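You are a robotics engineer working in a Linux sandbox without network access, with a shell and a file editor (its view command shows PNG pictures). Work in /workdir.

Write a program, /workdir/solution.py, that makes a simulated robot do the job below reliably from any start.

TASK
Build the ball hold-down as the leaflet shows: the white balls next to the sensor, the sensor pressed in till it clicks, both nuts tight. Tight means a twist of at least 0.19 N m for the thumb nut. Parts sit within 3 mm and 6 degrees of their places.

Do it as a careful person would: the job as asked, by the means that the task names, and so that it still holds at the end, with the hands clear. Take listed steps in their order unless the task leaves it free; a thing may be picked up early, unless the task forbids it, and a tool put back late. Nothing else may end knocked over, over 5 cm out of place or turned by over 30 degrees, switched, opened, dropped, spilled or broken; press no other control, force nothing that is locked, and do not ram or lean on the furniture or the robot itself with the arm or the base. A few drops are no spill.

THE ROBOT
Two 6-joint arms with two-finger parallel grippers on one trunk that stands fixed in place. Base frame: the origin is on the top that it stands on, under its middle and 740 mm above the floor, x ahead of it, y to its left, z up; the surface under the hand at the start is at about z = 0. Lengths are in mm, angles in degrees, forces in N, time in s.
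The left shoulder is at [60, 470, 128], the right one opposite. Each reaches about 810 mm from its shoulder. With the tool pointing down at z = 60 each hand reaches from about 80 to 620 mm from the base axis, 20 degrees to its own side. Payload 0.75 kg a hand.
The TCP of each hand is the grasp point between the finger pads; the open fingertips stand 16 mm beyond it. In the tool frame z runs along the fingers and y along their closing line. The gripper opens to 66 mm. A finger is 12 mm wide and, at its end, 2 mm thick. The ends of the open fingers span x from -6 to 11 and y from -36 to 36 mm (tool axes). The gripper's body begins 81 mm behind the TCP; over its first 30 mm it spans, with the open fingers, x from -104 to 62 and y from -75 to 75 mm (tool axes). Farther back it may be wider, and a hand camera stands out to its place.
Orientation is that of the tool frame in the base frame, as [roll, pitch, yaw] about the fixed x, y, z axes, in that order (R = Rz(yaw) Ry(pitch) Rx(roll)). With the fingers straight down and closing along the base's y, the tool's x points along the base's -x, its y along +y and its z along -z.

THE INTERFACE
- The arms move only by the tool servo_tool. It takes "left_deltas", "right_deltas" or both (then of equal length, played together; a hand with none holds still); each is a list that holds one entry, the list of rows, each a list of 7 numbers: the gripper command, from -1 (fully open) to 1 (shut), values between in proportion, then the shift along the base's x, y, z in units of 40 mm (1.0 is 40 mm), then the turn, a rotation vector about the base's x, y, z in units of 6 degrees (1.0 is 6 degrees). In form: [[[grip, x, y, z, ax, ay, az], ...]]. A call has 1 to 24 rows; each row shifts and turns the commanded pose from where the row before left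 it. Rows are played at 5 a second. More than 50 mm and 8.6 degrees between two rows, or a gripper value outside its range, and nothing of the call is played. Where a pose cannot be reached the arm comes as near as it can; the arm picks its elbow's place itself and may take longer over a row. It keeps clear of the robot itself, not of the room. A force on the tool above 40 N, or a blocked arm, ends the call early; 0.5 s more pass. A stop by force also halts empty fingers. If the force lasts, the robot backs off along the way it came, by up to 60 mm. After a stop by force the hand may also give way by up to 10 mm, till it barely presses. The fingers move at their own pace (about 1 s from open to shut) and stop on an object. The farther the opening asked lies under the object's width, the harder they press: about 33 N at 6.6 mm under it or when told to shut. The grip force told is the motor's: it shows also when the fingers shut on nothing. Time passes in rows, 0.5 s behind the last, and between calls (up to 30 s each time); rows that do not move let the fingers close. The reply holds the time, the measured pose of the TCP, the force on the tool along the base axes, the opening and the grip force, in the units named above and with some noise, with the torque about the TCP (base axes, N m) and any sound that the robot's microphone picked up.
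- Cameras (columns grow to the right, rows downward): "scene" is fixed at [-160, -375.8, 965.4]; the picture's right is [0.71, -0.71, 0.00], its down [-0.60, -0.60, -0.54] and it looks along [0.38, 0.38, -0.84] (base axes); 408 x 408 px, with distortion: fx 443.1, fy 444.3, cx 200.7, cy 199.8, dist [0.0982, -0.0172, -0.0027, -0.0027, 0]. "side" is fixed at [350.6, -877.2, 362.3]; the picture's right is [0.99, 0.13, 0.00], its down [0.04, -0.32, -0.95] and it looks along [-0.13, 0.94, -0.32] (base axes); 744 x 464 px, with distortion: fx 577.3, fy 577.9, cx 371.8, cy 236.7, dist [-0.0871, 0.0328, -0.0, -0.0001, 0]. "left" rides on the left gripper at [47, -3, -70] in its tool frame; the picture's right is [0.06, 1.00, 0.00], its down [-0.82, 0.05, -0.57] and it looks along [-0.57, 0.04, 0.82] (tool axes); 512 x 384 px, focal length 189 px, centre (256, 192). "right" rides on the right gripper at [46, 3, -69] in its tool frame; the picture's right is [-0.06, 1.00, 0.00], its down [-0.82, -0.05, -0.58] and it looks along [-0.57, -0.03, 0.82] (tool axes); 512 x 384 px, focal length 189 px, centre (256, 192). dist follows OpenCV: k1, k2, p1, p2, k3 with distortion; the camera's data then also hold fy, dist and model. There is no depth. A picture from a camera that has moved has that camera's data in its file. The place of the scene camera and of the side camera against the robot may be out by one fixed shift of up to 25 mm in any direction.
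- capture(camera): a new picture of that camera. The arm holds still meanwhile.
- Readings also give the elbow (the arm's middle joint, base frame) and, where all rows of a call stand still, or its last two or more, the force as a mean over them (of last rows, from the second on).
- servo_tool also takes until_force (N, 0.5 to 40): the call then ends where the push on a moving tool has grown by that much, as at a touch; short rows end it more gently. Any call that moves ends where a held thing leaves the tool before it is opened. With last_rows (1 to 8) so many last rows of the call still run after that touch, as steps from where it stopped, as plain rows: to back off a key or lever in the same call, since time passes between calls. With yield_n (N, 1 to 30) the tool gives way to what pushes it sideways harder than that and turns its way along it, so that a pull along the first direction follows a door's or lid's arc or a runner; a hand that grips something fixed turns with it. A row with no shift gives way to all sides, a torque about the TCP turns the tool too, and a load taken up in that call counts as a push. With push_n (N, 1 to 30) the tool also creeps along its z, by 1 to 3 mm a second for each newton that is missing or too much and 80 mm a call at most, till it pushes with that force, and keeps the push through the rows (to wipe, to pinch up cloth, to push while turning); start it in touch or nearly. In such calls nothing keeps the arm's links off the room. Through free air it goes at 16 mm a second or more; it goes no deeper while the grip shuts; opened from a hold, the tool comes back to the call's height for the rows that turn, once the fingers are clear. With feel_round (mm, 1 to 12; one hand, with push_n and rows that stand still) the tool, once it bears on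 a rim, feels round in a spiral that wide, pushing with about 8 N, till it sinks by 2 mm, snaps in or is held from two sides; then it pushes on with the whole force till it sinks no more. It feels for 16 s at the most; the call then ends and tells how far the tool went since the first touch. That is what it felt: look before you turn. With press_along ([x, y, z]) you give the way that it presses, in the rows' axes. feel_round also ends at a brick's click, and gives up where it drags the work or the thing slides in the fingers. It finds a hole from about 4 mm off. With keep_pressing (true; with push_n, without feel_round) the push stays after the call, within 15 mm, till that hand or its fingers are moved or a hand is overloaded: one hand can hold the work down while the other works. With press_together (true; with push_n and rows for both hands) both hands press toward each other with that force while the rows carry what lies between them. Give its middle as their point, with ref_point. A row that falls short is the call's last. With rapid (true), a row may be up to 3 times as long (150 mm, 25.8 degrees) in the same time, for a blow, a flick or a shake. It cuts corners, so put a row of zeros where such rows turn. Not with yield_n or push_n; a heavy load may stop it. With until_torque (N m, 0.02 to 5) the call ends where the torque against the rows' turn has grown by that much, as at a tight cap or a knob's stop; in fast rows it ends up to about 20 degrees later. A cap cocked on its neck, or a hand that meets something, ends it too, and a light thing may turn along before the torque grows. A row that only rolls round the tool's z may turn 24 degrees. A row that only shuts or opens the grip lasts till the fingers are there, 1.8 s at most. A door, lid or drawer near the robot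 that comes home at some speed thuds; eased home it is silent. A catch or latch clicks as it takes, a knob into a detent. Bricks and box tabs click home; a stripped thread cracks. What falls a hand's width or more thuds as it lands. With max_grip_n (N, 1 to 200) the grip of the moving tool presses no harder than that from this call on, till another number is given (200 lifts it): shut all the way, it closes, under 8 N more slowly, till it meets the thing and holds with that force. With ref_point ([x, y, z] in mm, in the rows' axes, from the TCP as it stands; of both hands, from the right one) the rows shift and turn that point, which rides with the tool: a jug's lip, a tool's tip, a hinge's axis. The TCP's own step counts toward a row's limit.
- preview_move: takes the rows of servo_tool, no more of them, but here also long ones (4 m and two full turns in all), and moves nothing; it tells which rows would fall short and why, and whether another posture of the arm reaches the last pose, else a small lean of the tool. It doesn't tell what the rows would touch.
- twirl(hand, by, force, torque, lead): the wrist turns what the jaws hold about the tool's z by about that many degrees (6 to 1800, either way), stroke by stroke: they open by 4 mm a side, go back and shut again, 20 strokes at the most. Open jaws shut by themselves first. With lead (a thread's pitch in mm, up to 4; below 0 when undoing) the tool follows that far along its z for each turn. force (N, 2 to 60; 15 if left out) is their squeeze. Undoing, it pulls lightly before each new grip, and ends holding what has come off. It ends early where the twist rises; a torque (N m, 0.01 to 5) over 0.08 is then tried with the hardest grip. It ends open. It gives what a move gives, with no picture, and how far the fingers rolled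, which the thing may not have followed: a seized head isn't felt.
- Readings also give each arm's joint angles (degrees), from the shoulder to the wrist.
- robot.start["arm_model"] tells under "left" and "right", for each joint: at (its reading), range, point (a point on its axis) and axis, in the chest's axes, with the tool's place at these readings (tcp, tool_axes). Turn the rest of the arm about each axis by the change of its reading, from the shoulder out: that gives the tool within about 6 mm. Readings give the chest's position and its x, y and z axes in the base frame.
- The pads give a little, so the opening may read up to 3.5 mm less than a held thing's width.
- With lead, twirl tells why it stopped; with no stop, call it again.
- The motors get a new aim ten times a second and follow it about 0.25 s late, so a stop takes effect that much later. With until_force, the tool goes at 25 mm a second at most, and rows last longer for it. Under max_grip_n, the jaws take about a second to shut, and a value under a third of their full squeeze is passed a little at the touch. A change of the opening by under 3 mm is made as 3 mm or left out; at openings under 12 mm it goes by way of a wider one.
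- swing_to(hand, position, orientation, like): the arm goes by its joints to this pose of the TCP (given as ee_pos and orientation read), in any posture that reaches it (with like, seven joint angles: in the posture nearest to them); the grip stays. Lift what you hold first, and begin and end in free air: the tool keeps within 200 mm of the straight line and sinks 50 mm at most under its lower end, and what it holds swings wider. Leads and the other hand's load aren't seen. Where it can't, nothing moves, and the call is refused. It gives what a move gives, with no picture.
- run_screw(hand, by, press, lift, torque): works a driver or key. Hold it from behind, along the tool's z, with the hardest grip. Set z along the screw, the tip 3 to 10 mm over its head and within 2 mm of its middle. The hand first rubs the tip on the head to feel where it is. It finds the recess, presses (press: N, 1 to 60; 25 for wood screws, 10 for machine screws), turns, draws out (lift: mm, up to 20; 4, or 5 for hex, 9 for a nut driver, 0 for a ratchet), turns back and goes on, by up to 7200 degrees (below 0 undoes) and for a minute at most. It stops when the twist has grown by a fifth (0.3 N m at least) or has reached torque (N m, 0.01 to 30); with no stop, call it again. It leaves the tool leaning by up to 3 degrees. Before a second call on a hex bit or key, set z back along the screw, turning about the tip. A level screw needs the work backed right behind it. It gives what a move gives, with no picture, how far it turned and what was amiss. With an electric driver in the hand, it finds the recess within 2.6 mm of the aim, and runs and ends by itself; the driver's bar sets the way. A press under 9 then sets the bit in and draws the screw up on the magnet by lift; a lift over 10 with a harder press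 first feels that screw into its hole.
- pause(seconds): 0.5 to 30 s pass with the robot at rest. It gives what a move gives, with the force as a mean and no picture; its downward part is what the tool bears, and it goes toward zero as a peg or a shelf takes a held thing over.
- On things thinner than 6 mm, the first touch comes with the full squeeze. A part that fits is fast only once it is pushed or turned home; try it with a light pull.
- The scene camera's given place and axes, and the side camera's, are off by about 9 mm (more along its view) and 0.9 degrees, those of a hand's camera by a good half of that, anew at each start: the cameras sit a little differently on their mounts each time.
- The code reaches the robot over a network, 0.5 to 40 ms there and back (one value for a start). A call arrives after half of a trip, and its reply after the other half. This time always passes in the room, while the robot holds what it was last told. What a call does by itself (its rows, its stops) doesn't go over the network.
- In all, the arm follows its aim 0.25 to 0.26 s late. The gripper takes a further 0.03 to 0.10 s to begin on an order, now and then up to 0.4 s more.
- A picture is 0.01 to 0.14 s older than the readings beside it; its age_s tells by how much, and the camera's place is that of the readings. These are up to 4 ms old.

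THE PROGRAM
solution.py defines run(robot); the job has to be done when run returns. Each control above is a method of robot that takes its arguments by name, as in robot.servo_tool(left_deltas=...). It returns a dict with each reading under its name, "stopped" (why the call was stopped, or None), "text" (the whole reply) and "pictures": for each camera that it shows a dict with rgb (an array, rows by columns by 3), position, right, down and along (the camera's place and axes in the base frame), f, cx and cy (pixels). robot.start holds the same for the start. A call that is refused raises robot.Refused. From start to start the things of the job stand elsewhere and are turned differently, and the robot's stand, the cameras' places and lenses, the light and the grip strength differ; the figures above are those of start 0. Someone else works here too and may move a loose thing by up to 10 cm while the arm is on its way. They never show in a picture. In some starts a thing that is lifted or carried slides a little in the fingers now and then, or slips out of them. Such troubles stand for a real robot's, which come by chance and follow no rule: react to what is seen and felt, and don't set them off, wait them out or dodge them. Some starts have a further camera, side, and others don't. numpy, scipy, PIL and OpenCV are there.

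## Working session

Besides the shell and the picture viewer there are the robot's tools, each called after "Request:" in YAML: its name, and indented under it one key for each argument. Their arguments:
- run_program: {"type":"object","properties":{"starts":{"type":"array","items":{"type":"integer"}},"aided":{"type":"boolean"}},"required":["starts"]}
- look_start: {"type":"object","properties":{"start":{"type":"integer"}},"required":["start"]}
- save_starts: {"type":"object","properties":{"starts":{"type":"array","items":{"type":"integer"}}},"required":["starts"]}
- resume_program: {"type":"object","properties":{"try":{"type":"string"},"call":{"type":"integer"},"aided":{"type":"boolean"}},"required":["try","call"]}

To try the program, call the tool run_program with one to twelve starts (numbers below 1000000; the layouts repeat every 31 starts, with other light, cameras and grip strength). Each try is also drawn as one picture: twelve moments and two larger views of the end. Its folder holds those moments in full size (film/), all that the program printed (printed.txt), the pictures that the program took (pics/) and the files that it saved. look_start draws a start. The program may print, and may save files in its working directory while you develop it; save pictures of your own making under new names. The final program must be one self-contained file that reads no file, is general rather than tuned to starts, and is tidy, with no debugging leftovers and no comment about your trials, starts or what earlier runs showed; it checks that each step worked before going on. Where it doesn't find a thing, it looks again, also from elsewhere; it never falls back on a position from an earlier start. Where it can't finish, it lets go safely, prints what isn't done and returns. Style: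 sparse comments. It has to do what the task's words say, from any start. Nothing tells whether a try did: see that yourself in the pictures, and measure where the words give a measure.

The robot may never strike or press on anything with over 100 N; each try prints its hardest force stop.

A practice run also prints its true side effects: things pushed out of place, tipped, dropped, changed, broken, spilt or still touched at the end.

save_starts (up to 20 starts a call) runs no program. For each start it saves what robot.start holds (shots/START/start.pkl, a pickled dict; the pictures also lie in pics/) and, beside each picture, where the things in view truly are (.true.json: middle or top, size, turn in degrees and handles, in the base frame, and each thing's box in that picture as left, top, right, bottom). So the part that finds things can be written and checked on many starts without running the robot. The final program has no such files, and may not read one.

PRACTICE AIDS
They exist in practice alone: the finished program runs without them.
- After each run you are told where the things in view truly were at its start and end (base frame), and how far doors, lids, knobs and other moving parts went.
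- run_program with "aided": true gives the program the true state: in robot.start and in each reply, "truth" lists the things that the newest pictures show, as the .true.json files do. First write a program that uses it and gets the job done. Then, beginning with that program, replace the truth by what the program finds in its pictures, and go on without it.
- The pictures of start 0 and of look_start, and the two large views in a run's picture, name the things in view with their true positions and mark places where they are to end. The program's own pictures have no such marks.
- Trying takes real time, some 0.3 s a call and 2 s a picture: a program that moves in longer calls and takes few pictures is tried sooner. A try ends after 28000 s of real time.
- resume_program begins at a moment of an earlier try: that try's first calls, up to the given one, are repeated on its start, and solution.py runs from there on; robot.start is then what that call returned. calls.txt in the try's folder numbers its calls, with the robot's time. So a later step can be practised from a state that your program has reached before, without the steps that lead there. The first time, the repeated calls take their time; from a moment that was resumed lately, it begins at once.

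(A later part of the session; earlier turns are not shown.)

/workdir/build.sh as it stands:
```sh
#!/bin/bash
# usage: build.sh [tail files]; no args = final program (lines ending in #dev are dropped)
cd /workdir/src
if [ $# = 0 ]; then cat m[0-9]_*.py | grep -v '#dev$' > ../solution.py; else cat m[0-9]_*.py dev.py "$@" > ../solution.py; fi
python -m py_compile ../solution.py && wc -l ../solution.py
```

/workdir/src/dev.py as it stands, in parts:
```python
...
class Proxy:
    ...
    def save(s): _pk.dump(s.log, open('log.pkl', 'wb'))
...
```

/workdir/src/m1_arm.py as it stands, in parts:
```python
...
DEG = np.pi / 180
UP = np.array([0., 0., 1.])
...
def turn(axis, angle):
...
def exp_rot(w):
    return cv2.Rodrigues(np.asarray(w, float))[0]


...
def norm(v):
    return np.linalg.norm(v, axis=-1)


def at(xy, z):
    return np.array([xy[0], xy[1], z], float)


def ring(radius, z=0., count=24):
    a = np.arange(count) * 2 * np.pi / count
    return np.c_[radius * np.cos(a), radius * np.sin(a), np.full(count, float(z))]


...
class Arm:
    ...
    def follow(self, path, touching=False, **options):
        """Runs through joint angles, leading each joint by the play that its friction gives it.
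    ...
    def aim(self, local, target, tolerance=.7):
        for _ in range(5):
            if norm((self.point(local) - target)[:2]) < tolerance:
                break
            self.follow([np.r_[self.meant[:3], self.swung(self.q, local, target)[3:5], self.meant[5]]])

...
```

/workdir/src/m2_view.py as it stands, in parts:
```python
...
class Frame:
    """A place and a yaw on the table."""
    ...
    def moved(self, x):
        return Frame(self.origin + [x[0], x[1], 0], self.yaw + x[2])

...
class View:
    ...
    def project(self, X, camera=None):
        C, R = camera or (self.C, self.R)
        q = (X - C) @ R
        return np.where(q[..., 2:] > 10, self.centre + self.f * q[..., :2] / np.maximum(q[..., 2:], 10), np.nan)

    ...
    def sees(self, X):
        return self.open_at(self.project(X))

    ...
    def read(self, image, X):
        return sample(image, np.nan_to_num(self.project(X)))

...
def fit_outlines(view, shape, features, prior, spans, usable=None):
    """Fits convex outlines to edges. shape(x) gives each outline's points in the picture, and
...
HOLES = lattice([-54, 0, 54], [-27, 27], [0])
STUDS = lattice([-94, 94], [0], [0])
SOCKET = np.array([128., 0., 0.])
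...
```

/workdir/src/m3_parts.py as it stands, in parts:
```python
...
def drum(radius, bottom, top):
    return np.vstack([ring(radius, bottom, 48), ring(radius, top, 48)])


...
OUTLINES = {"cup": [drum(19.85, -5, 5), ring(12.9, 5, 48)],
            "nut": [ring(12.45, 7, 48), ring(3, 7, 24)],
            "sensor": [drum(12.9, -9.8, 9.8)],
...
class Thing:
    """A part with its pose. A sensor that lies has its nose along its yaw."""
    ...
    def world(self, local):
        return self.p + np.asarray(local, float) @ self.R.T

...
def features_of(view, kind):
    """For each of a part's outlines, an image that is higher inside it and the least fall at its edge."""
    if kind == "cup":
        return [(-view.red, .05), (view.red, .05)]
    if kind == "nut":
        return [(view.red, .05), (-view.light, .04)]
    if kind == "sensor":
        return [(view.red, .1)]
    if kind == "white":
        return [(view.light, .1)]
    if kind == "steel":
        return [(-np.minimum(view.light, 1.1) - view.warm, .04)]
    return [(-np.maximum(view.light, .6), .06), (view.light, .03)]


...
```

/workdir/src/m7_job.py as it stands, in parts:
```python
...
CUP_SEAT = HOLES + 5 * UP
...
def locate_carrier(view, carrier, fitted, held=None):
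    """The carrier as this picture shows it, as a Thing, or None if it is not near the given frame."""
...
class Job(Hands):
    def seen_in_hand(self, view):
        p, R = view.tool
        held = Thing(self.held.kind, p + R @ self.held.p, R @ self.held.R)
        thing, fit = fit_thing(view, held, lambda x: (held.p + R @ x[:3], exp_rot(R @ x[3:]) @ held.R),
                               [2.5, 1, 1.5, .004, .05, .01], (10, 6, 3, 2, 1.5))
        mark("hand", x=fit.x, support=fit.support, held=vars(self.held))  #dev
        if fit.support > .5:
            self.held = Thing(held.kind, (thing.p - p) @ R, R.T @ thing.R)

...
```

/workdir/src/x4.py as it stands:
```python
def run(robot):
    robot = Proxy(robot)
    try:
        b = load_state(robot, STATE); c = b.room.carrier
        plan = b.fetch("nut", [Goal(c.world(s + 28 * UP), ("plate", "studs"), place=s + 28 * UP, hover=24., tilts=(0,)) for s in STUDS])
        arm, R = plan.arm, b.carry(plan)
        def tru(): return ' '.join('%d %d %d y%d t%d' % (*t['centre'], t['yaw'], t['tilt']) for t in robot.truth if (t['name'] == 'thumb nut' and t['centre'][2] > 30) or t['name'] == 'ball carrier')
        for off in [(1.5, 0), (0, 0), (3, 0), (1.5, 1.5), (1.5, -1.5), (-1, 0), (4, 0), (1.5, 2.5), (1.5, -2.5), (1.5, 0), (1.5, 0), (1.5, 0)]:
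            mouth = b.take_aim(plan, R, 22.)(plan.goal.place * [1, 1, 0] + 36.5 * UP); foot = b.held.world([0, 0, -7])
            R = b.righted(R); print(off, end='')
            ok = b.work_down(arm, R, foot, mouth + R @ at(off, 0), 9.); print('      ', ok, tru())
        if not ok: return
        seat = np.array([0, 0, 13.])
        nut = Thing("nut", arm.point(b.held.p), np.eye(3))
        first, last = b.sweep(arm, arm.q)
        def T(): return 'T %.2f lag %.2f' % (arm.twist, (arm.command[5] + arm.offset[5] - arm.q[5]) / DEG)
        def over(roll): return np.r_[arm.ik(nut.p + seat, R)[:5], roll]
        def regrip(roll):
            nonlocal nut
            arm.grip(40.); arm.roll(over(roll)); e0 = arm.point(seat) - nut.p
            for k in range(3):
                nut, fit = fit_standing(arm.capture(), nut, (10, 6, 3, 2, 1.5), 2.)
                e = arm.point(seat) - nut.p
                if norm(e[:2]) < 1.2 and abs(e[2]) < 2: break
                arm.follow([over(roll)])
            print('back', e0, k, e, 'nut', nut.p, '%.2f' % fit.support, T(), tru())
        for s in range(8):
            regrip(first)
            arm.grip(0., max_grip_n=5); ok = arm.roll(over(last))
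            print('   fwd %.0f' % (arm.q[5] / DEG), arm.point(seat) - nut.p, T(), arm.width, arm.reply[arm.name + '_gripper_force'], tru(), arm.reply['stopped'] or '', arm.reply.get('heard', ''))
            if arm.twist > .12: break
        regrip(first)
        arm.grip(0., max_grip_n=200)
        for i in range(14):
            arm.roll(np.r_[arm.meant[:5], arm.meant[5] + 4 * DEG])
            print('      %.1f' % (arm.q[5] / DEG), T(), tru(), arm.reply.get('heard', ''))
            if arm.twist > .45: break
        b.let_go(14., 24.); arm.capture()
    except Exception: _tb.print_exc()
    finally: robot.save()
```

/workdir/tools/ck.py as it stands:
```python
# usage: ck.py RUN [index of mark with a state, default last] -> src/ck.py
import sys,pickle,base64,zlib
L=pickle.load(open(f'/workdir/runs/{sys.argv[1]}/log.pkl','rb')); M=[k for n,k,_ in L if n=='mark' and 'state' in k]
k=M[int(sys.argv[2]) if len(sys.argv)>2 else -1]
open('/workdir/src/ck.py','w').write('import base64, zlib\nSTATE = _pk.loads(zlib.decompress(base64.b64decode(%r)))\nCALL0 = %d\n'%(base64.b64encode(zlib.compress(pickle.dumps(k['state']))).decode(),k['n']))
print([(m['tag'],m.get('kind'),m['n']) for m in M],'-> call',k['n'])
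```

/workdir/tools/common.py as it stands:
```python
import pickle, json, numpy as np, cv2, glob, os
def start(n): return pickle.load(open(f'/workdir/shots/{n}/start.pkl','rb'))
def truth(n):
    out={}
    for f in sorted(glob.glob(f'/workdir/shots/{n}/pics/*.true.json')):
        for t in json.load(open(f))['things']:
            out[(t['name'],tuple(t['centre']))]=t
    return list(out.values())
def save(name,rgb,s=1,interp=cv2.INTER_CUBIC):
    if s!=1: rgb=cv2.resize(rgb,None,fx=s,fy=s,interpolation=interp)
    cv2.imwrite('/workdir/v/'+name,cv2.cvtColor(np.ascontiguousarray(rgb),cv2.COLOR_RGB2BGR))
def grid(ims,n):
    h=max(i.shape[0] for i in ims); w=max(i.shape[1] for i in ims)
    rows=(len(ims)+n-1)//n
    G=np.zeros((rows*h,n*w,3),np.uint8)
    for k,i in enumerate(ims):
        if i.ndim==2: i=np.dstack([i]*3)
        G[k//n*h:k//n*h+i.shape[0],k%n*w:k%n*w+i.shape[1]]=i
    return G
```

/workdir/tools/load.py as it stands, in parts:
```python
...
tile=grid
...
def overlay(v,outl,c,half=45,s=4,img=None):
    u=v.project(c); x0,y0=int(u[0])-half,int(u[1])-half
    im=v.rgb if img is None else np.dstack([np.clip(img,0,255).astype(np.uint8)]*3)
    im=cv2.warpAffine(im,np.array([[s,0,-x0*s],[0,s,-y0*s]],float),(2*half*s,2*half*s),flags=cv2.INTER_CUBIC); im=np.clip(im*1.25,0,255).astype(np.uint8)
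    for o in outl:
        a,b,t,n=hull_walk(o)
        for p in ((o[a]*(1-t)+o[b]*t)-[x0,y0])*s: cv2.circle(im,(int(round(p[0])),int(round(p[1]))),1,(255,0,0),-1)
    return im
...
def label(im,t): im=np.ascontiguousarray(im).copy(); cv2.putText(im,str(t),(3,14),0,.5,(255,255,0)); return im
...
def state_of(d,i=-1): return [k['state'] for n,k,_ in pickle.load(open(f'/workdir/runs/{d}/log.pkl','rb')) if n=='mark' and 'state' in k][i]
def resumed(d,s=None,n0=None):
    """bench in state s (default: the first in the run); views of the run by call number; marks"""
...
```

View /workdir/v/a.png

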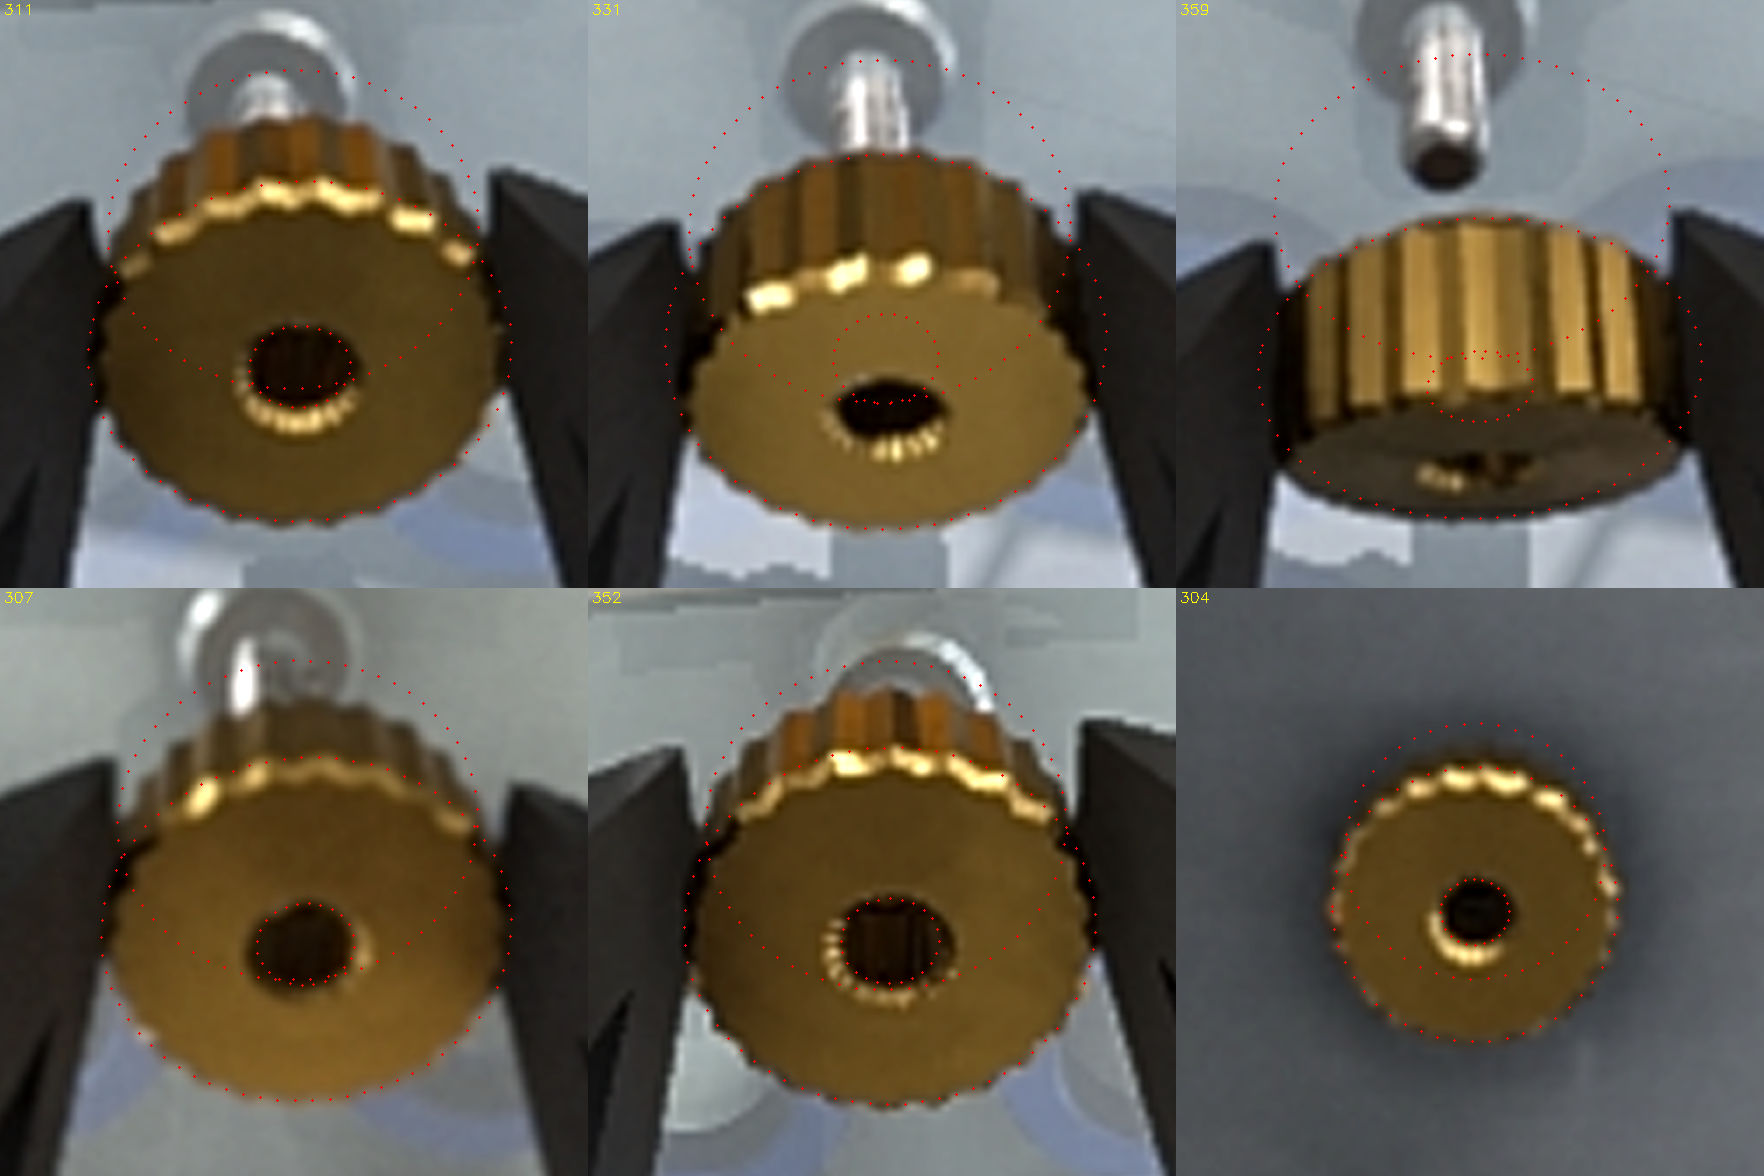

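```bash
cd /workdir/tools; cat > t.py <<'EOF'
from load import *
s=state_of('025_start29',-1); ims=[]
for d in('026_start29','028_start29'):
    b=resumed(d,s,301); k=0
    for n,v in b.V.items():
        for t in v.truth or []:
            if t['name']=='thumb nut' and t['tilt']>70 and v.sees(np.array(t['centre'],float)) and k<4:
                k+=1; print(n,t); ims.append(label(overlay(v,[],np.array(t['centre'],float),36,5),n))
save('a.png',tile(ims,4))
print([t for t in b.V[304].truth if 'nut' in t['name']][:1])
EOF
python t.py | cut -c1-200
```

```text
320 {'name': 'thumb nut', 'centre': [325.0, -47.0, 58.0], 'size': [26.0, 26.0, 14.0], 'yaw': 161.0, 'tilt': 90, 'foot_top_z': [42.0, 73.0]}
322 {'name': 'thumb nut', 'centre': [325.0, -48.0, 58.0], 'size': [26.0, 26.0, 14.0], 'yaw': 161.0, 'tilt': 90, 'foot_top_z': [42.0, 73.0]}
327 {'name': 'thumb nut', 'centre': [343.0, -55.0, 58.0], 'size': [26.0, 26.0, 14.0], 'yaw': -26.0, 'tilt': 90, 'foot_top_z': [42.0, 73.0]}
329 {'name': 'thumb nut', 'centre': [343.0, -55.0, 58.0], 'size': [26.0, 26.0, 14.0], 'yaw': -25.0, 'tilt': 90, 'foot_top_z': [42.0, 73.0]}
428 {'name': 'thumb nut', 'centre': [316.0, -58.0, 58.0], 'size': [26.0, 26.0, 14.0], 'yaw': -94.0, 'tilt': 90, 'foot_top_z': [40.0, 76.0]}
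430 {'name': 'thumb nut', 'centre': [316.0, -58.0, 58.0], 'size': [26.0, 26.0, 14.0], 'yaw': -94.0, 'tilt': 90, 'foot_top_z': [40.0, 76.0]}
432 {'name': 'thumb nut', 'centre': [316.0, -58.0, 58.0], 'size': [26.0, 26.0, 14.0], 'yaw': -94.0, 'tilt': 90, 'foot_top_z': [40.0, 76.0]}
438 {'name': 'thumb nut', 'centre': [314.0, -16.0, 58.0], 'size': [26.0, 26.0, 14.0], 'yaw': 117.0, 'tilt': 90, 'foot_top_z': [40.0, 76.0]}
[{'name': 'thumb nut', 'centre': [394.0, -208.0, 7.0], 'size': [26.0, 26.0, 14.0], 'yaw': 150.0, 'tilt': 0, 'foot_top_z': [0.0, 14.0]}]
```

View /workdir/v/a.png

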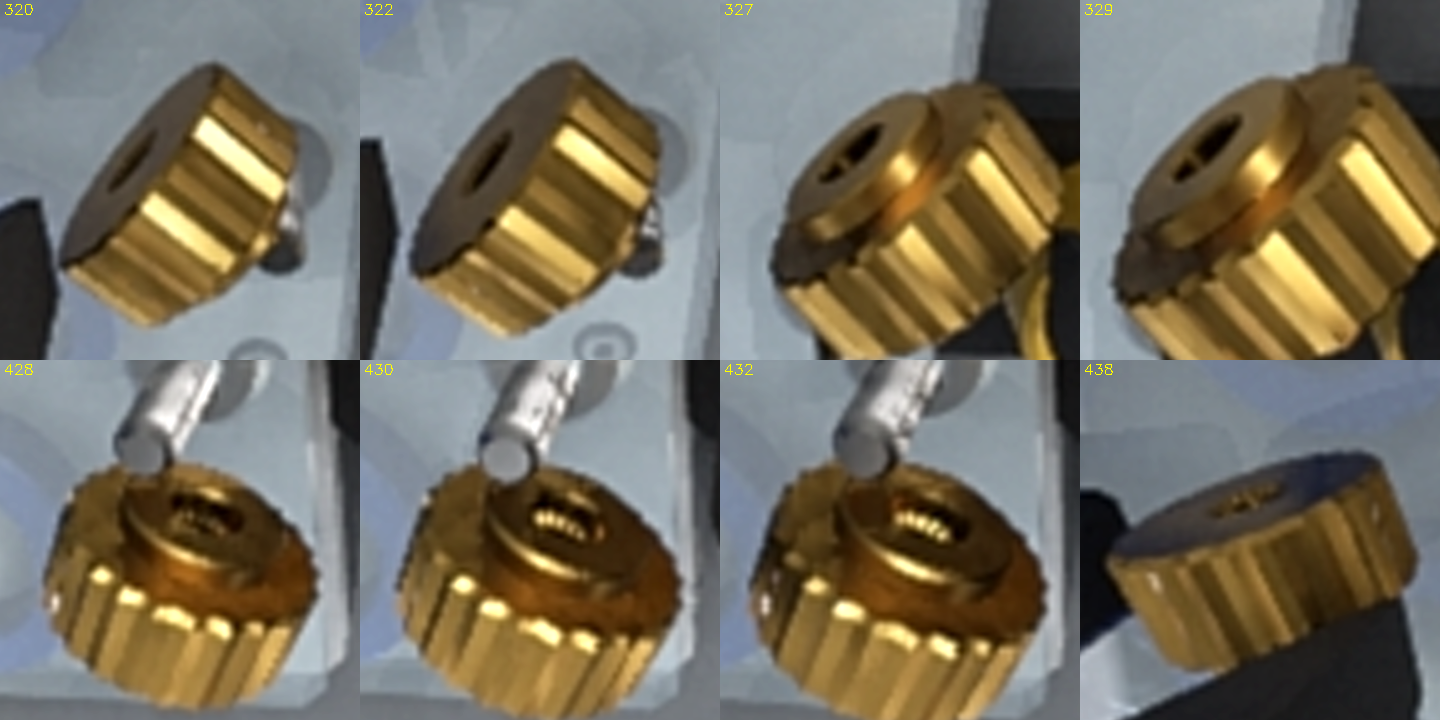

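```bash
cd /workdir/tools
cat > t.py <<'EOF'
from load import *
import pickle
def cases(d,s=None,n0=0):
    b=resumed(d,s or state_of(d,-1),n0); out=[]
    for n,v in b.V.items():
        p,R=v.tool; T=v.truth or []
        t=min([t for t in T if t['name']=='thumb nut'] or [None],key=lambda t:t and norm(t['centre']-p))
        if not t or norm(t['centre']-p-13*R[:,2])>9 or t['tilt']>60 or t['centre'][2]<30: continue
        c=[t for t in T if t['name']=='ball carrier'][0]; yaw=c['yaw']*DEG; C=Frame(at(np.array(c['centre'])-19.5*turn(2,yaw)[:,0],26),yaw)
        cups=np.array([t['centre'] for t in T if t['name']=='ball cup' and t['centre'][2]>20])
        if len(cups)>=3:
            H=C.world(HOLES); H0=np.array([HOLES[norm(H-x).argmin()] for x in cups]); r=least_squares(lambda x:(C.moved(x).world(H0)-cups)[:,:2].ravel(),np.zeros(3)); C=C.moved(r.x)
        fitted=[Thing('cup',x,np.eye(3)) for x in CUP_SEAT]+[Thing('sensor',SOCKET+10*UP,np.eye(3))]*('024' not in d)+[Thing('cover',29*UP,np.eye(3))]
        seen=locate_carrier(v,C,fitted,Thing('nut',np.array([0,0,13.]),np.diag([1,-1,-1.])))
        if not seen: continue
        pl=min(STUDS+35*UP,key=lambda x:norm(C.world(x)-p)); out.append((d,n,v,np.array(t['centre'])+seen.world(pl)-C.world(pl),t['tilt'],v.width))
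    return out
s=state_of('025_start29',-1); K=cases('024_start13')+cases('024_start29')+cases('027_start29',s,301)[:3]+cases('028_start29',s,301)
def fitn(v,p,outl,feat,tilt=0,prior=[2.5,1,1.5,.004,.03,.01]):
    R=v.tool[1]; R0=exp_rot(R[:,1]*tilt*DEG)
    posed=lambda x:(p+R@x[:3],exp_rot(R@x[3:])@R0)
    f=fit_outlines(v,lambda x:[v.project(posed(x)[0]+o@posed(x)[1].T) for o in outl],feat,prior,(10,6,3,2,1.5)); return f
if __name__=='__main__':
  for r,lo,hi,hole in((12.45,None,7,3),(12.6,-2.6,6.6,3),(12.6,-2.6,6.6,None),(12.8,-2.5,6.5,None),(12.8,-2.5,6.5,3.3)):
    E=[]
    for d,n,v,p,tilt,w in K:
        if tilt>3: continue
        outl=[ring(r,hi,48) if lo is None else drum(r,lo,hi)]+([ring(hole,7,24)] if hole else []); f=fitn(v,p,outl,[(v.red,.05),(-v.light,.04)])
        E.append(np.r_[f.x[:3],f.x[4]/DEG,f.support,w>30])
    E=np.array(E)
    for o in(0,1): e=E[E[:,5]==o,:5]; print(r,lo,hi,hole,'open' if o else 'held',len(e),'mean',e.mean(0),'sd',e.std(0))
EOF
python t.py | cut -c1-200
```

```text
12.45 None 7 3 held 39 mean [ 0.89 -1.12 -0.19  0.44  0.73] sd [0.75 1.26 1.58 1.11 0.14]
12.45 None 7 3 open 28 mean [ 0.04  0.25  1.01 -2.15  0.76] sd [1.05 0.34 0.79 1.07 0.14]
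12.6 -2.6 6.6 3 held 39 mean [-2.74 -0.79  3.62  1.35  0.7 ] sd [3.47 1.19 3.66 3.5  0.16]
12.6 -2.6 6.6 3 open 28 mean [ 0.    0.21  0.87 -2.    0.78] sd [0.65 0.32 0.59 1.04 0.14]
12.6 -2.6 6.6 None held 39 mean [-2.82 -0.83  3.51  2.99  0.87] sd [3.14 1.2  2.95 4.67 0.16]
12.6 -2.6 6.6 None open 28 mean [-2.17  0.28  3.16  3.81  0.73] sd [2.53 0.36 2.81 5.15 0.16]
12.8 -2.5 6.5 None held 39 mean [-3.09 -0.85  3.97  2.78  0.88] sd [3.02 1.19 2.87 4.84 0.16]
12.8 -2.5 6.5 None open 28 mean [-2.75  0.29  3.97  4.23  0.73] sd [2.42 0.37 2.65 5.48 0.16]
12.8 -2.5 6.5 3.3 held 39 mean [-2.59 -0.8   3.63  1.07  0.74] sd [3.1  1.17 3.19 3.72 0.17]
12.8 -2.5 6.5 3.3 open 28 mean [-0.52  0.17  1.7  -1.86  0.79] sd [0.64 0.35 0.79 0.67 0.15]
```

```bash
cd /workdir/tools; cp t.py nutk.py; cat > t.py <<'EOF'
from nutk import *
sel=[k for k in K if k[4]<=3 and k[5]<30 and k[3][2]>65]+[k for k in K if k[5]>30 and k[4]<3][::6]
print([(k[0][:3],k[1],round(k[3][2])) for k in sel])
ims=[label(overlay(v,[v.project(p+o) for o in(drum(12.7,-3,7),ring(3,7,24))],p,42,4),f'{d} {n}') for d,n,v,p,t,w in sel[:15]]
save('a.png',tile(ims,5))
for d,n,v,p,t,w in sel:
    f=fitn(v,p,[drum(12.6,-2.6,6.6),ring(3,7,24)],[(v.red,.05),(-v.light,.04)]); print(d,n,f.x[:3],round(f.x[4]/DEG,1),f.matched,f.seen)
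EOF
python t.py | cut -c1-200
```

```text
[('024', 307, 73), ('024', 352, 72), ('024', 315, 72), ('024', 387, 79), ('027', 311, 73), ('027', 323, 74), ('027', 332, 76), ('028', 311, 73), ('028', 321, 75), ('024', 314, 57), ('024', 370, 56), (
024_start13 307 [-7.43  1.07  9.11] 4.3 [36.  4.] [43 24]
024_start13 352 [ 0.57 -1.73  0.93] -3.1 [44. 12.] [44 24]
024_start29 315 [-0.95  0.21  1.34] -3.6 [40. 16.] [43 24]
024_start29 387 [-1.11  0.08  1.88] -0.9 [29. 14.] [36 24]
027_start29 311 [-0.7   0.66  2.25] 1.2 [44. 20.] [44 24]
027_start29 323 [-1.01 -0.18  2.13] 0.1 [43. 22.] [44 24]
027_start29 332 [-0.75 -0.28  2.34] -2.3 [43. 21.] [43 24]
028_start29 311 [-1.16  0.7   2.73] -1.8 [45. 19.] [45 24]
028_start29 321 [-0.48 -0.34  1.73] -2.6 [43. 20.] [43 24]
024_start13 314 [-0.75 -0.25  1.68] -2.5 [68. 24.] [75 24]
024_start13 370 [-0.2   0.58  0.83] -2.6 [59. 21.] [74 24]
024_start13 392 [0.07 0.27 1.21] -1.9 [61. 18.] [73 24]
024_start13 414 [0.28 0.24 0.96] -2.3 [64. 16.] [77 24]
024_start29 328 [ 0.02 -0.03  0.54] -1.2 [63. 19.] [71 24]
```

View /workdir/v/a.png

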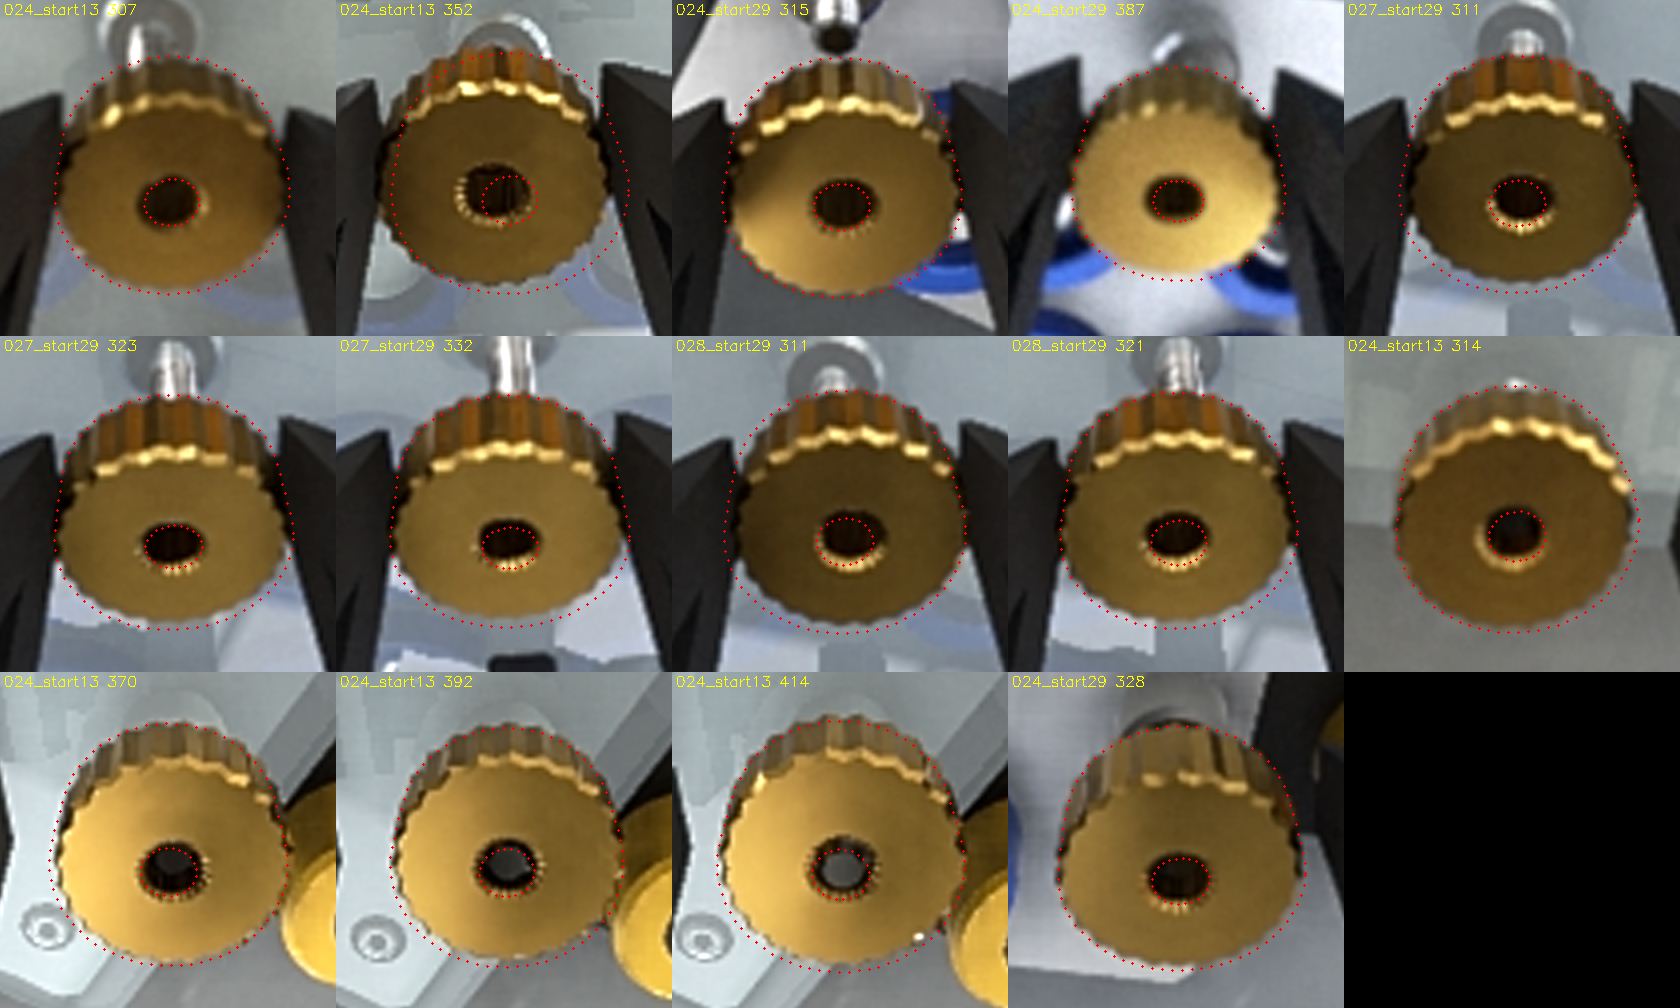

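```bash
cd /workdir/tools; cat > t.py <<'EOF'
from nutk import *
held=[k for k in K if k[4]<=3 and k[5]<30 and k[3][2]>65]; opn=[k for k in K if k[5]>30 and k[4]<3]
F={'red':lambda v:(v.red,.05),'warm':lambda v:(v.warm,.05),'redclip':lambda v:(np.minimum(v.red,.25),.04),'warmclip':lambda v:(np.minimum(v.warm,.3),.04)}
for name,ft in F.items():
  for r,hole in((12.4,3.3),(12.6,3.3),(12.6,None)):
    o=''
    for S in(held,opn):
        E=[]
        for d,n,v,p,tilt,w in S:
            f=fitn(v,p,[drum(r,-2.6,6.6)]+([ring(hole,6.6,24)] if hole else []),[ft(v),(-v.light,.04)],prior=[2.5,1,1.5,.004,.005,.005]); E.append(np.r_[f.x[[0,2]],f.support])
        E=np.array(E); o+=f' mean {E.mean(0)} sd {E.std(0)[:2]} |'
    print(name,r,hole,o)
EOF
python t.py | cut -c1-200
```

```text
red 12.4 3.3  mean [-0.    0.72  0.93] sd [0.51 0.62] | mean [ 0.55 -0.1   0.8 ] sd [0.39 0.35] |
red 12.6 3.3  mean [-0.6   1.64  0.92] sd [0.52 0.6 ] | mean [0.02 0.82 0.79] sd [0.57 0.49] |
red 12.6 None  mean [-3.31  4.61  0.86] sd [4.05 3.97] | mean [-1.75  2.96  0.71] sd [2.7  3.28] |
warm 12.4 3.3  mean [-0.33  1.26  0.89] sd [0.56 0.77] | mean [ 0.49 -0.13  0.79] sd [0.37 0.54] |
warm 12.6 3.3  mean [-0.93  2.18  0.89] sd [0.57 0.76] | mean [-0.19  0.85  0.79] sd [0.54 0.57] |
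warm 12.6 None  mean [-0.95  2.23  0.92] sd [0.59 0.89] | mean [-0.17  0.83  0.81] sd [0.65 0.5 ] |
redclip 12.4 3.3  mean [ 1.51 -1.73  0.86] sd [0.57 0.82] | mean [ 1.74 -2.47  0.76] sd [0.52 0.35] |
redclip 12.6 3.3  mean [ 0.92 -0.82  0.88] sd [0.56 0.81] | mean [ 1.18 -1.5   0.78] sd [0.59 0.36] |
redclip 12.6 None  mean [ 0.95 -0.91  0.89] sd [0.53 0.8 ] | mean [ 1.16 -1.56  0.82] sd [0.44 0.36] |
warmclip 12.4 3.3  mean [0.15 0.46 0.9 ] sd [0.55 0.66] | mean [ 0.77 -0.58  0.8 ] sd [0.53 0.36] |
warmclip 12.6 3.3  mean [-0.45  1.39  0.9 ] sd [0.56 0.66] | mean [0.22 0.35 0.8 ] sd [0.68 0.48] |
warmclip 12.6 None  mean [-0.43  1.35  0.93] sd [0.56 0.76] | mean [0.22 0.23 0.82] sd [0.54 0.52] |
```

```bash
cd /workdir/tools; cat det.py | head -40; cat > t.py <<'EOF'
from nutk import *
held=[k for k in K if k[5]<30 and k[3][2]>65]
for d,n,v,p,tilt,w in held:
    R=v.tool[1]; p0=v.tool[0]+R@[0,0,13.]; res=[]
    for t0 in(-30,-15,0,15,30):
        f=fitn(v,p0,[drum(12.45,-2.6,6.6),ring(3.3,6.6,24)],[(np.minimum(v.warm,.3),.04),(-v.light,.04)],t0,prior=[2.5,1,1.5,.004,.1,.005]); res.append((f.matched[0]/f.seen[0]+.5*f.matched[1]/f.seen[1],t0+f.x[4]/DEG,f))
    s,t,f=max(res,key=lambda r:r[0]); print(d,n,'true',tilt,'est %.0f'%t,'score %.2f'%s,'zero-start %.0f %.2f'%(res[2][1],res[2][0]),'err',(p0+R@f.x[:3]-p)@R)
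EOF
python t.py | cut -c1-200
```

```text
from load import *
import collections,sys
NM={'ball cup':'cup','steel ball':'steel','nylon ball':'white','thumb nut':'nut','ball cover':'cover'}
st=collections.defaultdict(lambda:[0,0,0]); miss=[];fp=[]; err=collections.defaultdict(list); T=0;N=0; never=[]
def crop(v,c,txt):
    im,_=v.chart(v.rgb,grid((c[0]-36,c[0]+36),(c[1]-36,c[1]+36),c[2],1)); im=np.clip(im*1.2,0,255).astype(np.uint8); cv2.putText(im,txt,(0,9),0,.33,(255,0,0)); return im
for d in runs('008'):
    r=calibrated(d); room=Room(); room.carrier=toward_bracket(r.found,r.views); room.leaflet=spot_leaflet(r.views,r.found); sh=r.found.origin-r.carrier.origin
    tr=[(NM[t['name']],np.array(t['centre'])+sh) for t in r.truth if t['name'] in NM]; hit=np.zeros(len(tr)); sens=[]
    for k,v in enumerate(r.views):
        if k<2: continue
        t=time.time(); us=room.open_table(v); th,tray=detect(v,us); T+=time.time()-t; N+=1; used=set()
        for i,(kind,c) in enumerate(tr):
            m=[(norm((v.ground(v.project(x.p),c[2]+(6 if kind=='cup' else 0))-c)[:2]),j) for j,x in enumerate(th) if x.kind==kind]; e,j=min(m,default=(99,0))
            if e<13: used.add(j); st[kind][0]+=1; err[kind].append(e); hit[i]+=k<10
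            elif v.sees(c+ring(18 if kind!='cover' else 32)).all() and v.slant(c)<1.1 and us(c): st[kind][1]+=1; miss.append(crop(v,c,f'{kind[:2]}{d[9:]}/{k}'))
        for j,x in enumerate(th):
            if j not in used:
                if x.kind=='sensor' and x.p[1]<-250: st['sensor'][0]+=1; sens.append((x.p.round().astype(int).tolist(),round(np.arctan2(-x.R[1,2],-x.R[0,2])/DEG),round(float(x.score),2)))
                else: st[x.kind][2]+=1; fp.append(crop(v,x.p,f'{x.kind[:2]}{d[9:]}/{k}'))
    print(d,[tr[i] for i in np.flatnonzero(hit==0)],sens)
print(dict(st),T/N,{k:np.percentile(v,[50,95]) for k,v in err.items()})
save('a.png',tile(miss[:60]+[np.zeros((72,72,3),np.uint8)]*(-len(miss[:60])%20+0)+fp[:60],20))
024_start13 307 true 0 est 0 score 1.32 zero-start 0 1.32 err [-0.49 -0.19  0.6 ]
024_start13 352 true 1 est 0 score 1.37 zero-start -0 1.35 err [ 1.35 -1.62 -0.49]
024_start29 315 true 1 est -4 score 1.32 zero-start -3 1.32 err [-0.11  0.16 -0.19]
024_start29 387 true 1 est 1 score 1.17 zero-start 1 1.17 err [-0.28 -0.37  0.59]
027_start29 311 true 3 est 3 score 1.45 zero-start 3 1.45 err [0.17 0.65 0.95]
027_start29 323 true 2 est 2 score 1.45 zero-start 2 1.43 err [-0.08 -0.14  0.71]
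027_start29 332 true 0 est -1 score 1.45 zero-start -1 1.45 err [ 0.13 -0.21  0.95]
028_start29 311 true 0 est -1 score 1.41 zero-start -1 1.41 err [-0.47  0.78  1.65]
028_start29 321 true 1 est -1 score 1.43 zero-start -1 1.43 err [ 0.14 -0.29  0.74]
028_start29 331 true 11 est 11 score 1.43 zero-start 10 1.35 err [-0.09 -0.29 -0.01]
028_start29 340 true 15 est 15 score 1.43 zero-start 15 1.43 err [0.5  0.09 0.47]
028_start29 345 true 17 est 16 score 1.46 zero-start 16 1.39 err [0.34 0.43 0.47]
028_start29 351 true 20 est 20 score 1.27 zero-start 20 1.23 err [ 0.88 -0.18 -0.43]
028_start29 359 true 30 est 30 score 1.07 zero-start 30 1.07 err [ 1.71 -0.45 -0.81]
028_start29 367 true 24 est 25 score 1.00 zero-start 25 0.98 err [ 2.38 -0.12 -1.88]
028_start29 374 true 24 est 25 score 0.96 zero-start 25 0.96 err [ 3.04  0.02 -2.66]
028_start29 385 true 24 est 25 score 0.84 zero-start 17 0.75 err [ 2.29  0.25 -2.76]
028_start29 396 true 27 est 20 score 0.81 zero-start 20 0.81 err [-1.12 -0.59  5.42]
028_start29 408 true 39 est 28 score 0.95 zero-start 28 0.95 err [ 1.6   0.07 -0.91]
```

```bash
cd /workdir/tools; python det.py | tail -1 | cut -c1-700; cd ..; python - <<'EOF'
def sub(f,a,b):
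    s=open(f).read(); assert s.count(a)==1,(f,a); open(f,'w').write(s.replace(a,b))
f='src/m3_parts.py'
sub(f,'"nut": [ring(12.45, 7, 48), ring(3, 7, 24)],','"nut": [drum(12.45, -2.6, 6.6), ring(3.3, 6.6, 24)],')
sub(f,'return [(view.red, .05), (-view.light, .04)]','return [(np.minimum(view.warm, .3), .04), (-view.light, .04)]')
sub('src/m7_job.py','[2.5, 1, 1.5, .004, .05, .01]','[2.5, 1, 1.5, .004, .08, .01]')
EOF
cd tools; python det.py | tail -1 | cut -c1-700
```

```text
{'steel': [232, 15, 2], 'white': [146, 1, 0], 'nut': [166, 1, 0], 'sensor': [28, 0, 1], 'cup': [389, 6, 0], 'cover': [21, 0, 0]} 0.44906203493927466 {'steel': array([2.02, 5.33]), 'white': array([1.83, 4.79]), 'nut': array([2.39, 5.23]), 'cup': array([2.08, 4.04]), 'cover': array([2.23, 5.02])}
{'steel': [232, 15, 2], 'white': [146, 1, 0], 'nut': [160, 4, 0], 'sensor': [28, 0, 1], 'cup': [389, 6, 0], 'cover': [21, 0, 0]} 0.47035113428578235 {'steel': array([2.02, 5.33]), 'white': array([1.83, 4.79]), 'nut': array([2.09, 4.57]), 'cup': array([2.08, 4.04]), 'cover': array([2.23, 5.02])}
```

```bash
cd /workdir; python - <<'EOF'
f='src/x4.py'; s=open(f).read()
a=s.index('for off in'); b=s.index(':\n',a)
s=s[:a]+'for off in [(0, 0), (0, 0), (0, 0), (0, 1.5), (0, -1.5), (1.5, 0), (-1.5, 0), (0, 0), (0, 0), (0, 0), (0, 0)]'+s[b:]
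s=s.replace("print('      ', ok, tru())","print('      ', ok, tru()); k += 1\n            if ok and k > 7: break").replace("        for off in","        k = 0\n        for off in")
s=s.replace('for s in range(8):','for s in range(11):').replace("            print('back', e0, k, e, 'nut', nut.p, '%.2f' % fit.support, T(), tru())","            print('back', e0, k, e, 'z %.1f %.2f' % (nut.p[2], fit.support), end=' '); assert fit.support > .45")
s=s.replace("print('   fwd %.0f' % (arm.q[5] / DEG),","print('fwd',").replace("range(14)","range(12)")
open(f,'w').write(s)
EOF
./build.sh ck.py x4.py
```

```text
1569 ../solution.py
```

Request:
resume_program:
  try: "025_start29"
  call: 301
  aided: true

```text
start 29: the program ran to its end; ended at 692 s after 190 calls; force stops 0; side effects: none; picture: runs/029_start29/film.png
truly, at the start (base frame, mm): ball carrier middle [298.0, 12.0, 31.0], turned -69.0 degrees; ball cup middle [94.0, 75.0, 11.0], turned -105.0 degrees; ball cup middle [117.0, -96.0, 11.0], turned 33.0 degrees; ball cup middle [236.0, 200.0, 11.0], turned -109.0 degrees; ball cup middle [212.0, 424.0, 11.0], turned -54.0 degrees; ball cup middle [540.0, 135.0, 11.0], turned -130.0 degrees; ball cup middle [447.0, 110.0, 11.0], turned -42.0 degrees; steel ball middle [290.0, -270.0, 22.0], turned -90.0 degrees; steel ball middle [178.0, -158.0, 13.0], turned 85.0 degrees; steel ball middle [296.0, -334.0, 25.0], turned 148.0 degrees; steel ball middle [126.0, -256.0, 13.0], turned -11.0 degrees; nylon ball middle [422.0, -111.0, 13.0], turned -97.0 degrees; nylon ball middle [174.0, -232.0, 13.0], turned -177.0 degrees; ball cover middle [390.0, 271.0, 14.0], turned -87.0 degrees; thumb nut middle [394.0, -208.0, 7.0], turned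 150.0 degrees; thumb nut middle [433.0, -334.0, 7.0], turned -120.0 degrees
truly, at the end (base frame, mm): ball carrier middle [305.0, 25.0, 31.0], turned -64.0 degrees; ball cup middle [273.0, 31.0, 25.0], turned -71.0 degrees; ball cup middle [345.0, 5.0, 25.0], turned 41.0 degrees; ball cup middle [298.0, 103.0, 25.0], turned -103.0 degrees; ball cup middle [321.0, 54.0, 25.0], turned -60.0 degrees; ball cup middle [296.0, -18.0, 25.0], turned -65.0 degrees; ball cup middle [249.0, 79.0, 25.0], turned 56.0 degrees; steel ball middle [321.0, 54.0, 23.0], turned -69.0 degrees; steel ball middle [273.0, 31.0, 23.0], turned 68.0 degrees; steel ball middle [298.0, 103.0, 23.0], turned -124.0 degrees; steel ball middle [249.0, 79.0, 23.0], turned 30.0 degrees; nylon ball middle [296.0, -18.0, 23.0], turned -142.0 degrees; nylon ball middle [345.0, 5.0, 23.0], turned -141.0 degrees; ball cover middle [297.0, 43.0, 54.0], turned -65.0 degrees; thumb nut middle [338.0, -42.0, 52.0], turned 160.0 degrees; thumb nut middle [433.0, -334.0, 7.0], turned -120.0 degrees
66 t0
(1.5, 0)  down nut [-1.5 -0.   3.5] [-0.3 -0.2 -4.4] [ 1.   0.6 -9.3]
       True 297 10 31 y-70 t0 321 -60 61 y166 t1
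(-1.5, 0)  down nut [-1.  -0.6  3.5] [ 1.4 -0.  -3.8] [  3.7   0.4 -10.7]
       True 297 10 31 y-70 t0 321 -60 60 y166 t3
(0, 0)  down nut [-1.3 -0.5  4.4] [ 1.   0.6 -2.8] [ 2.2 -0.1 -6.9]
       True 297 10 31 y-70 t0 322 -60 63 y166 t2
back [0.  3.2 2.2] 2 [-1.7  3.3  1.8] z 57.7 0.94 fwd [1.1 2.9 1.5] T 0.07 lag 0.70 25.8 7.0 297 11 31 y-70 t0 322 -59 57 y-127 t0  
back [-3.1  2.5 -0.4] 2 [-1.5  3.2 -0.3] z 57.1 0.89 fwd [0.2 0.2 0.4] T 0.07 lag 0.29 26.5 6.6 297 11 31 y-70 t0 323 -59 56 y-38 t0  
back [-1.1  3.5  1.4] 2 [-2.2  2.9 -0.1] z 56.3 0.93 fwd [1.8 3.2 2.4] T 0.07 lag 0.72 26.2 5.4 298 11 31 y-70 t0 324 -58 56 y37 t0  
back [-0.2  4.1  1.6] 2 [-0.   3.5  1.2] z 55.5 0.95 fwd [0.3 0.3 1. ] T 0.09 lag 0.34 26.2 4.0 298 11 31 y-70 t0 324 -58 55 y136 t0  
back [-0.7  2.8  1.7] 2 [0.1 2.3 1.2] z 54.6 0.94 fwd [ 0.2  1.1 -0. ] T 0.08 lag 0.71 26.2 4.6 298 11 31 y-70 t0 324 -58 54 y-134 t0  
back [-1.6  2.9  1.3] 2 [-1.9  3.2 -1.2] z 53.9 0.87 fwd [ 8.3 -6.   1.6] T 0.03 lag 0.00 19.3 1.7 299 16 31 y-69 t0 326 -54 54 y-164 t0 stopped in row 5 (right hand): the held thing left the tool; the commanded pose is now the measured one 
back [-0.7  2.3  2. ] 2 [-0.7  3.7  0.8] z 53.8 0.88 fwd [ 0.6  0.  -1. ] T 0.09 lag 0.13 26.0 6.1 299 16 31 y-68 t0 326 -53 53 y-63 t0  
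back [-1.6  1.7  0.6] 2 [-1.2  3.5 -0.2] z 53.2 0.84 fwd [ 0.7 -0.1 -0.4] T 0.09 lag 0.24 26.5 5.9 299 16 31 y-68 t0 327 -53 53 y8 t0  
back [-0.5  2.9  1.6] 2 [-0.6  1.9 -0.6] z 52.4 0.79 fwd [ 0.8  2.2 -0.4] T 0.06 lag -0.23 26.2 4.2 299 17 31 y-68 t0 327 -52 52 y164 t0  
back [-3.5  3.1  2. ] 2 [-0.7  2.3 -0.4] z 51.9 0.79 fwd [ 7.  -8.6  0.2] T -0.05 lag 0.00 10.9 4.9 300 22 31 y-67 t0 329 -46 52 y159 t0 stopped in row 5 (right hand): the held thing left the tool; the commanded pose is now the measured one 
back [-4.1  3.9  1.9] 2 [-0.7  3.5  2.2] z 51.8 0.79 fwd [0.7 5.3 3. ] T 0.09 lag 0.71 25.2 4.0 300 23 31 y-67 t0 329 -46 52 y157 t0  
back [-2.7  4.4  2.6] 2 [-4.6  1.1 -8.4] z 63.7 0.07 Traceback (most recent call last):
  File "solution.py", line 1561, in run
    regrip(first)
    ~~~~~~^^^^^^^
  File "solution.py", line 1555, in regrip
    print('back', e0, k, e, 'z %.1f %.2f' % (nut.p[2], fit.support), end=' '); assert fit.support > .45
                                                                                      ^^^^^^^^^^^^^^^^^
AssertionError
```

```bash
cd /workdir; head -20 runs/029_start29/printed.txt | cut -c1-150
```

```text
(0, 0)  down nut [-0.3 -0.1  3.6] [ 0.4 -0.8 -4.9] [  0.5  -0.8 -12.5]
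       True 299 12 31 y-69 t0 325 -58 58 y169 t0
(0, 0)  down nut [0.1 0.6 4.2] [-0.9 -0.3 -3.4] [-1.5 -0.7 -4.1] [ -0.5  -0.  -12. ]
       True 297 10 31 y-70 t0 322 -60 59 y167 t7
(0, 0)  down nut [-0.5 -0.4  2.3] [-0.9 -0.2 -2.8] [ 0.6  0.  -7. ]
       True 297 10 31 y-70 t0 322 -60 63 y167 t1
(0, 1.5)  down nut [-1.4  1.   2.8] [-1.4 -0.8 -2.4] [-2.6 -1.3 -3.7] [-3.1 -1.5 -4.2]
       False 297 10 31 y-70 t0 320 -57 67 y166 t9
(0, -1.5)  down nut [-1.4  0.6  3.5] [-1.1 -2.7 -2.3] [-1.3 -2.9 -2.6] [-1.4 -3.  -2.6]
       False 297 10 31 y-70 t0 325 -57 68 y166 t0
(1.5, 0)  down nut [-1.5 -0.   3.5] [-0.3 -0.2 -4.4] [ 1.   0.6 -9.3]
       True 297 10 31 y-70 t0 321 -60 61 y166 t1
(-1.5, 0)  down nut [-1.  -0.6  3.5] [ 1.4 -0.  -3.8] [  3.7   0.4 -10.7]
       True 297 10 31 y-70 t0 321 -60 60 y166 t3
(0, 0)  down nut [-1.3 -0.5  4.4] [ 1.   0.6 -2.8] [ 2.2 -0.1 -6.9]
       True 297 10 31 y-70 t0 322 -60 63 y166 t2
back [0.  3.2 2.2] 2 [-1.7  3.3  1.8] z 57.7 0.94 fwd [1.1 2.9 1.5] T 0.07 lag 0.70 25.8 7.0 297 11 31 y-70 t0 322 -59 57 y-127 t0  
back [-3.1  2.5 -0.4] 2 [-1.5  3.2 -0.3] z 57.1 0.89 fwd [0.2 0.2 0.4] T 0.07 lag 0.29 26.5 6.6 297 11 31 y-70 t0 323 -59 56 y-38 t0  
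back [-1.1  3.5  1.4] 2 [-2.2  2.9 -0.1] z 56.3 0.93 fwd [1.8 3.2 2.4] T 0.07 lag 0.72 26.2 5.4 298 11 31 y-70 t0 324 -58 56 y37 t0  
back [-0.2  4.1  1.6] 2 [-0.   3.5  1.2] z 55.5 0.95 fwd [0.3 0.3 1. ] T 0.09 lag 0.34 26.2 4.0 298 11 31 y-70 t0 324 -58 55 y136 t0  
```

```bash
cd /workdir
python - <<'EOF'
f='src/x4.py'; s=open(f).read()
s=s.replace("if ok and k > 7: break","if ok: break").replace("k = 0\n","k = 0; R0 = R\n").replace("(0, 1.5), (0, -1.5), (1.5, 0), (-1.5, 0), ","").replace("if not ok: return","if not ok: return\n        R = R0")
s=s.replace("max_grip_n=5","max_grip_n=12").replace("if arm.twist > .12: break","if arm.twist > .135: break")
s=s.replace("arm.follow([over(roll)])","arm.follow([over(roll)]) if abs(e[2]) > 2 else None; arm.aim(seat, nut.p)")
open(f,'w').write(s)
EOF
./build.sh ck.py x4.py
```

```text
1570 ../solution.py
```

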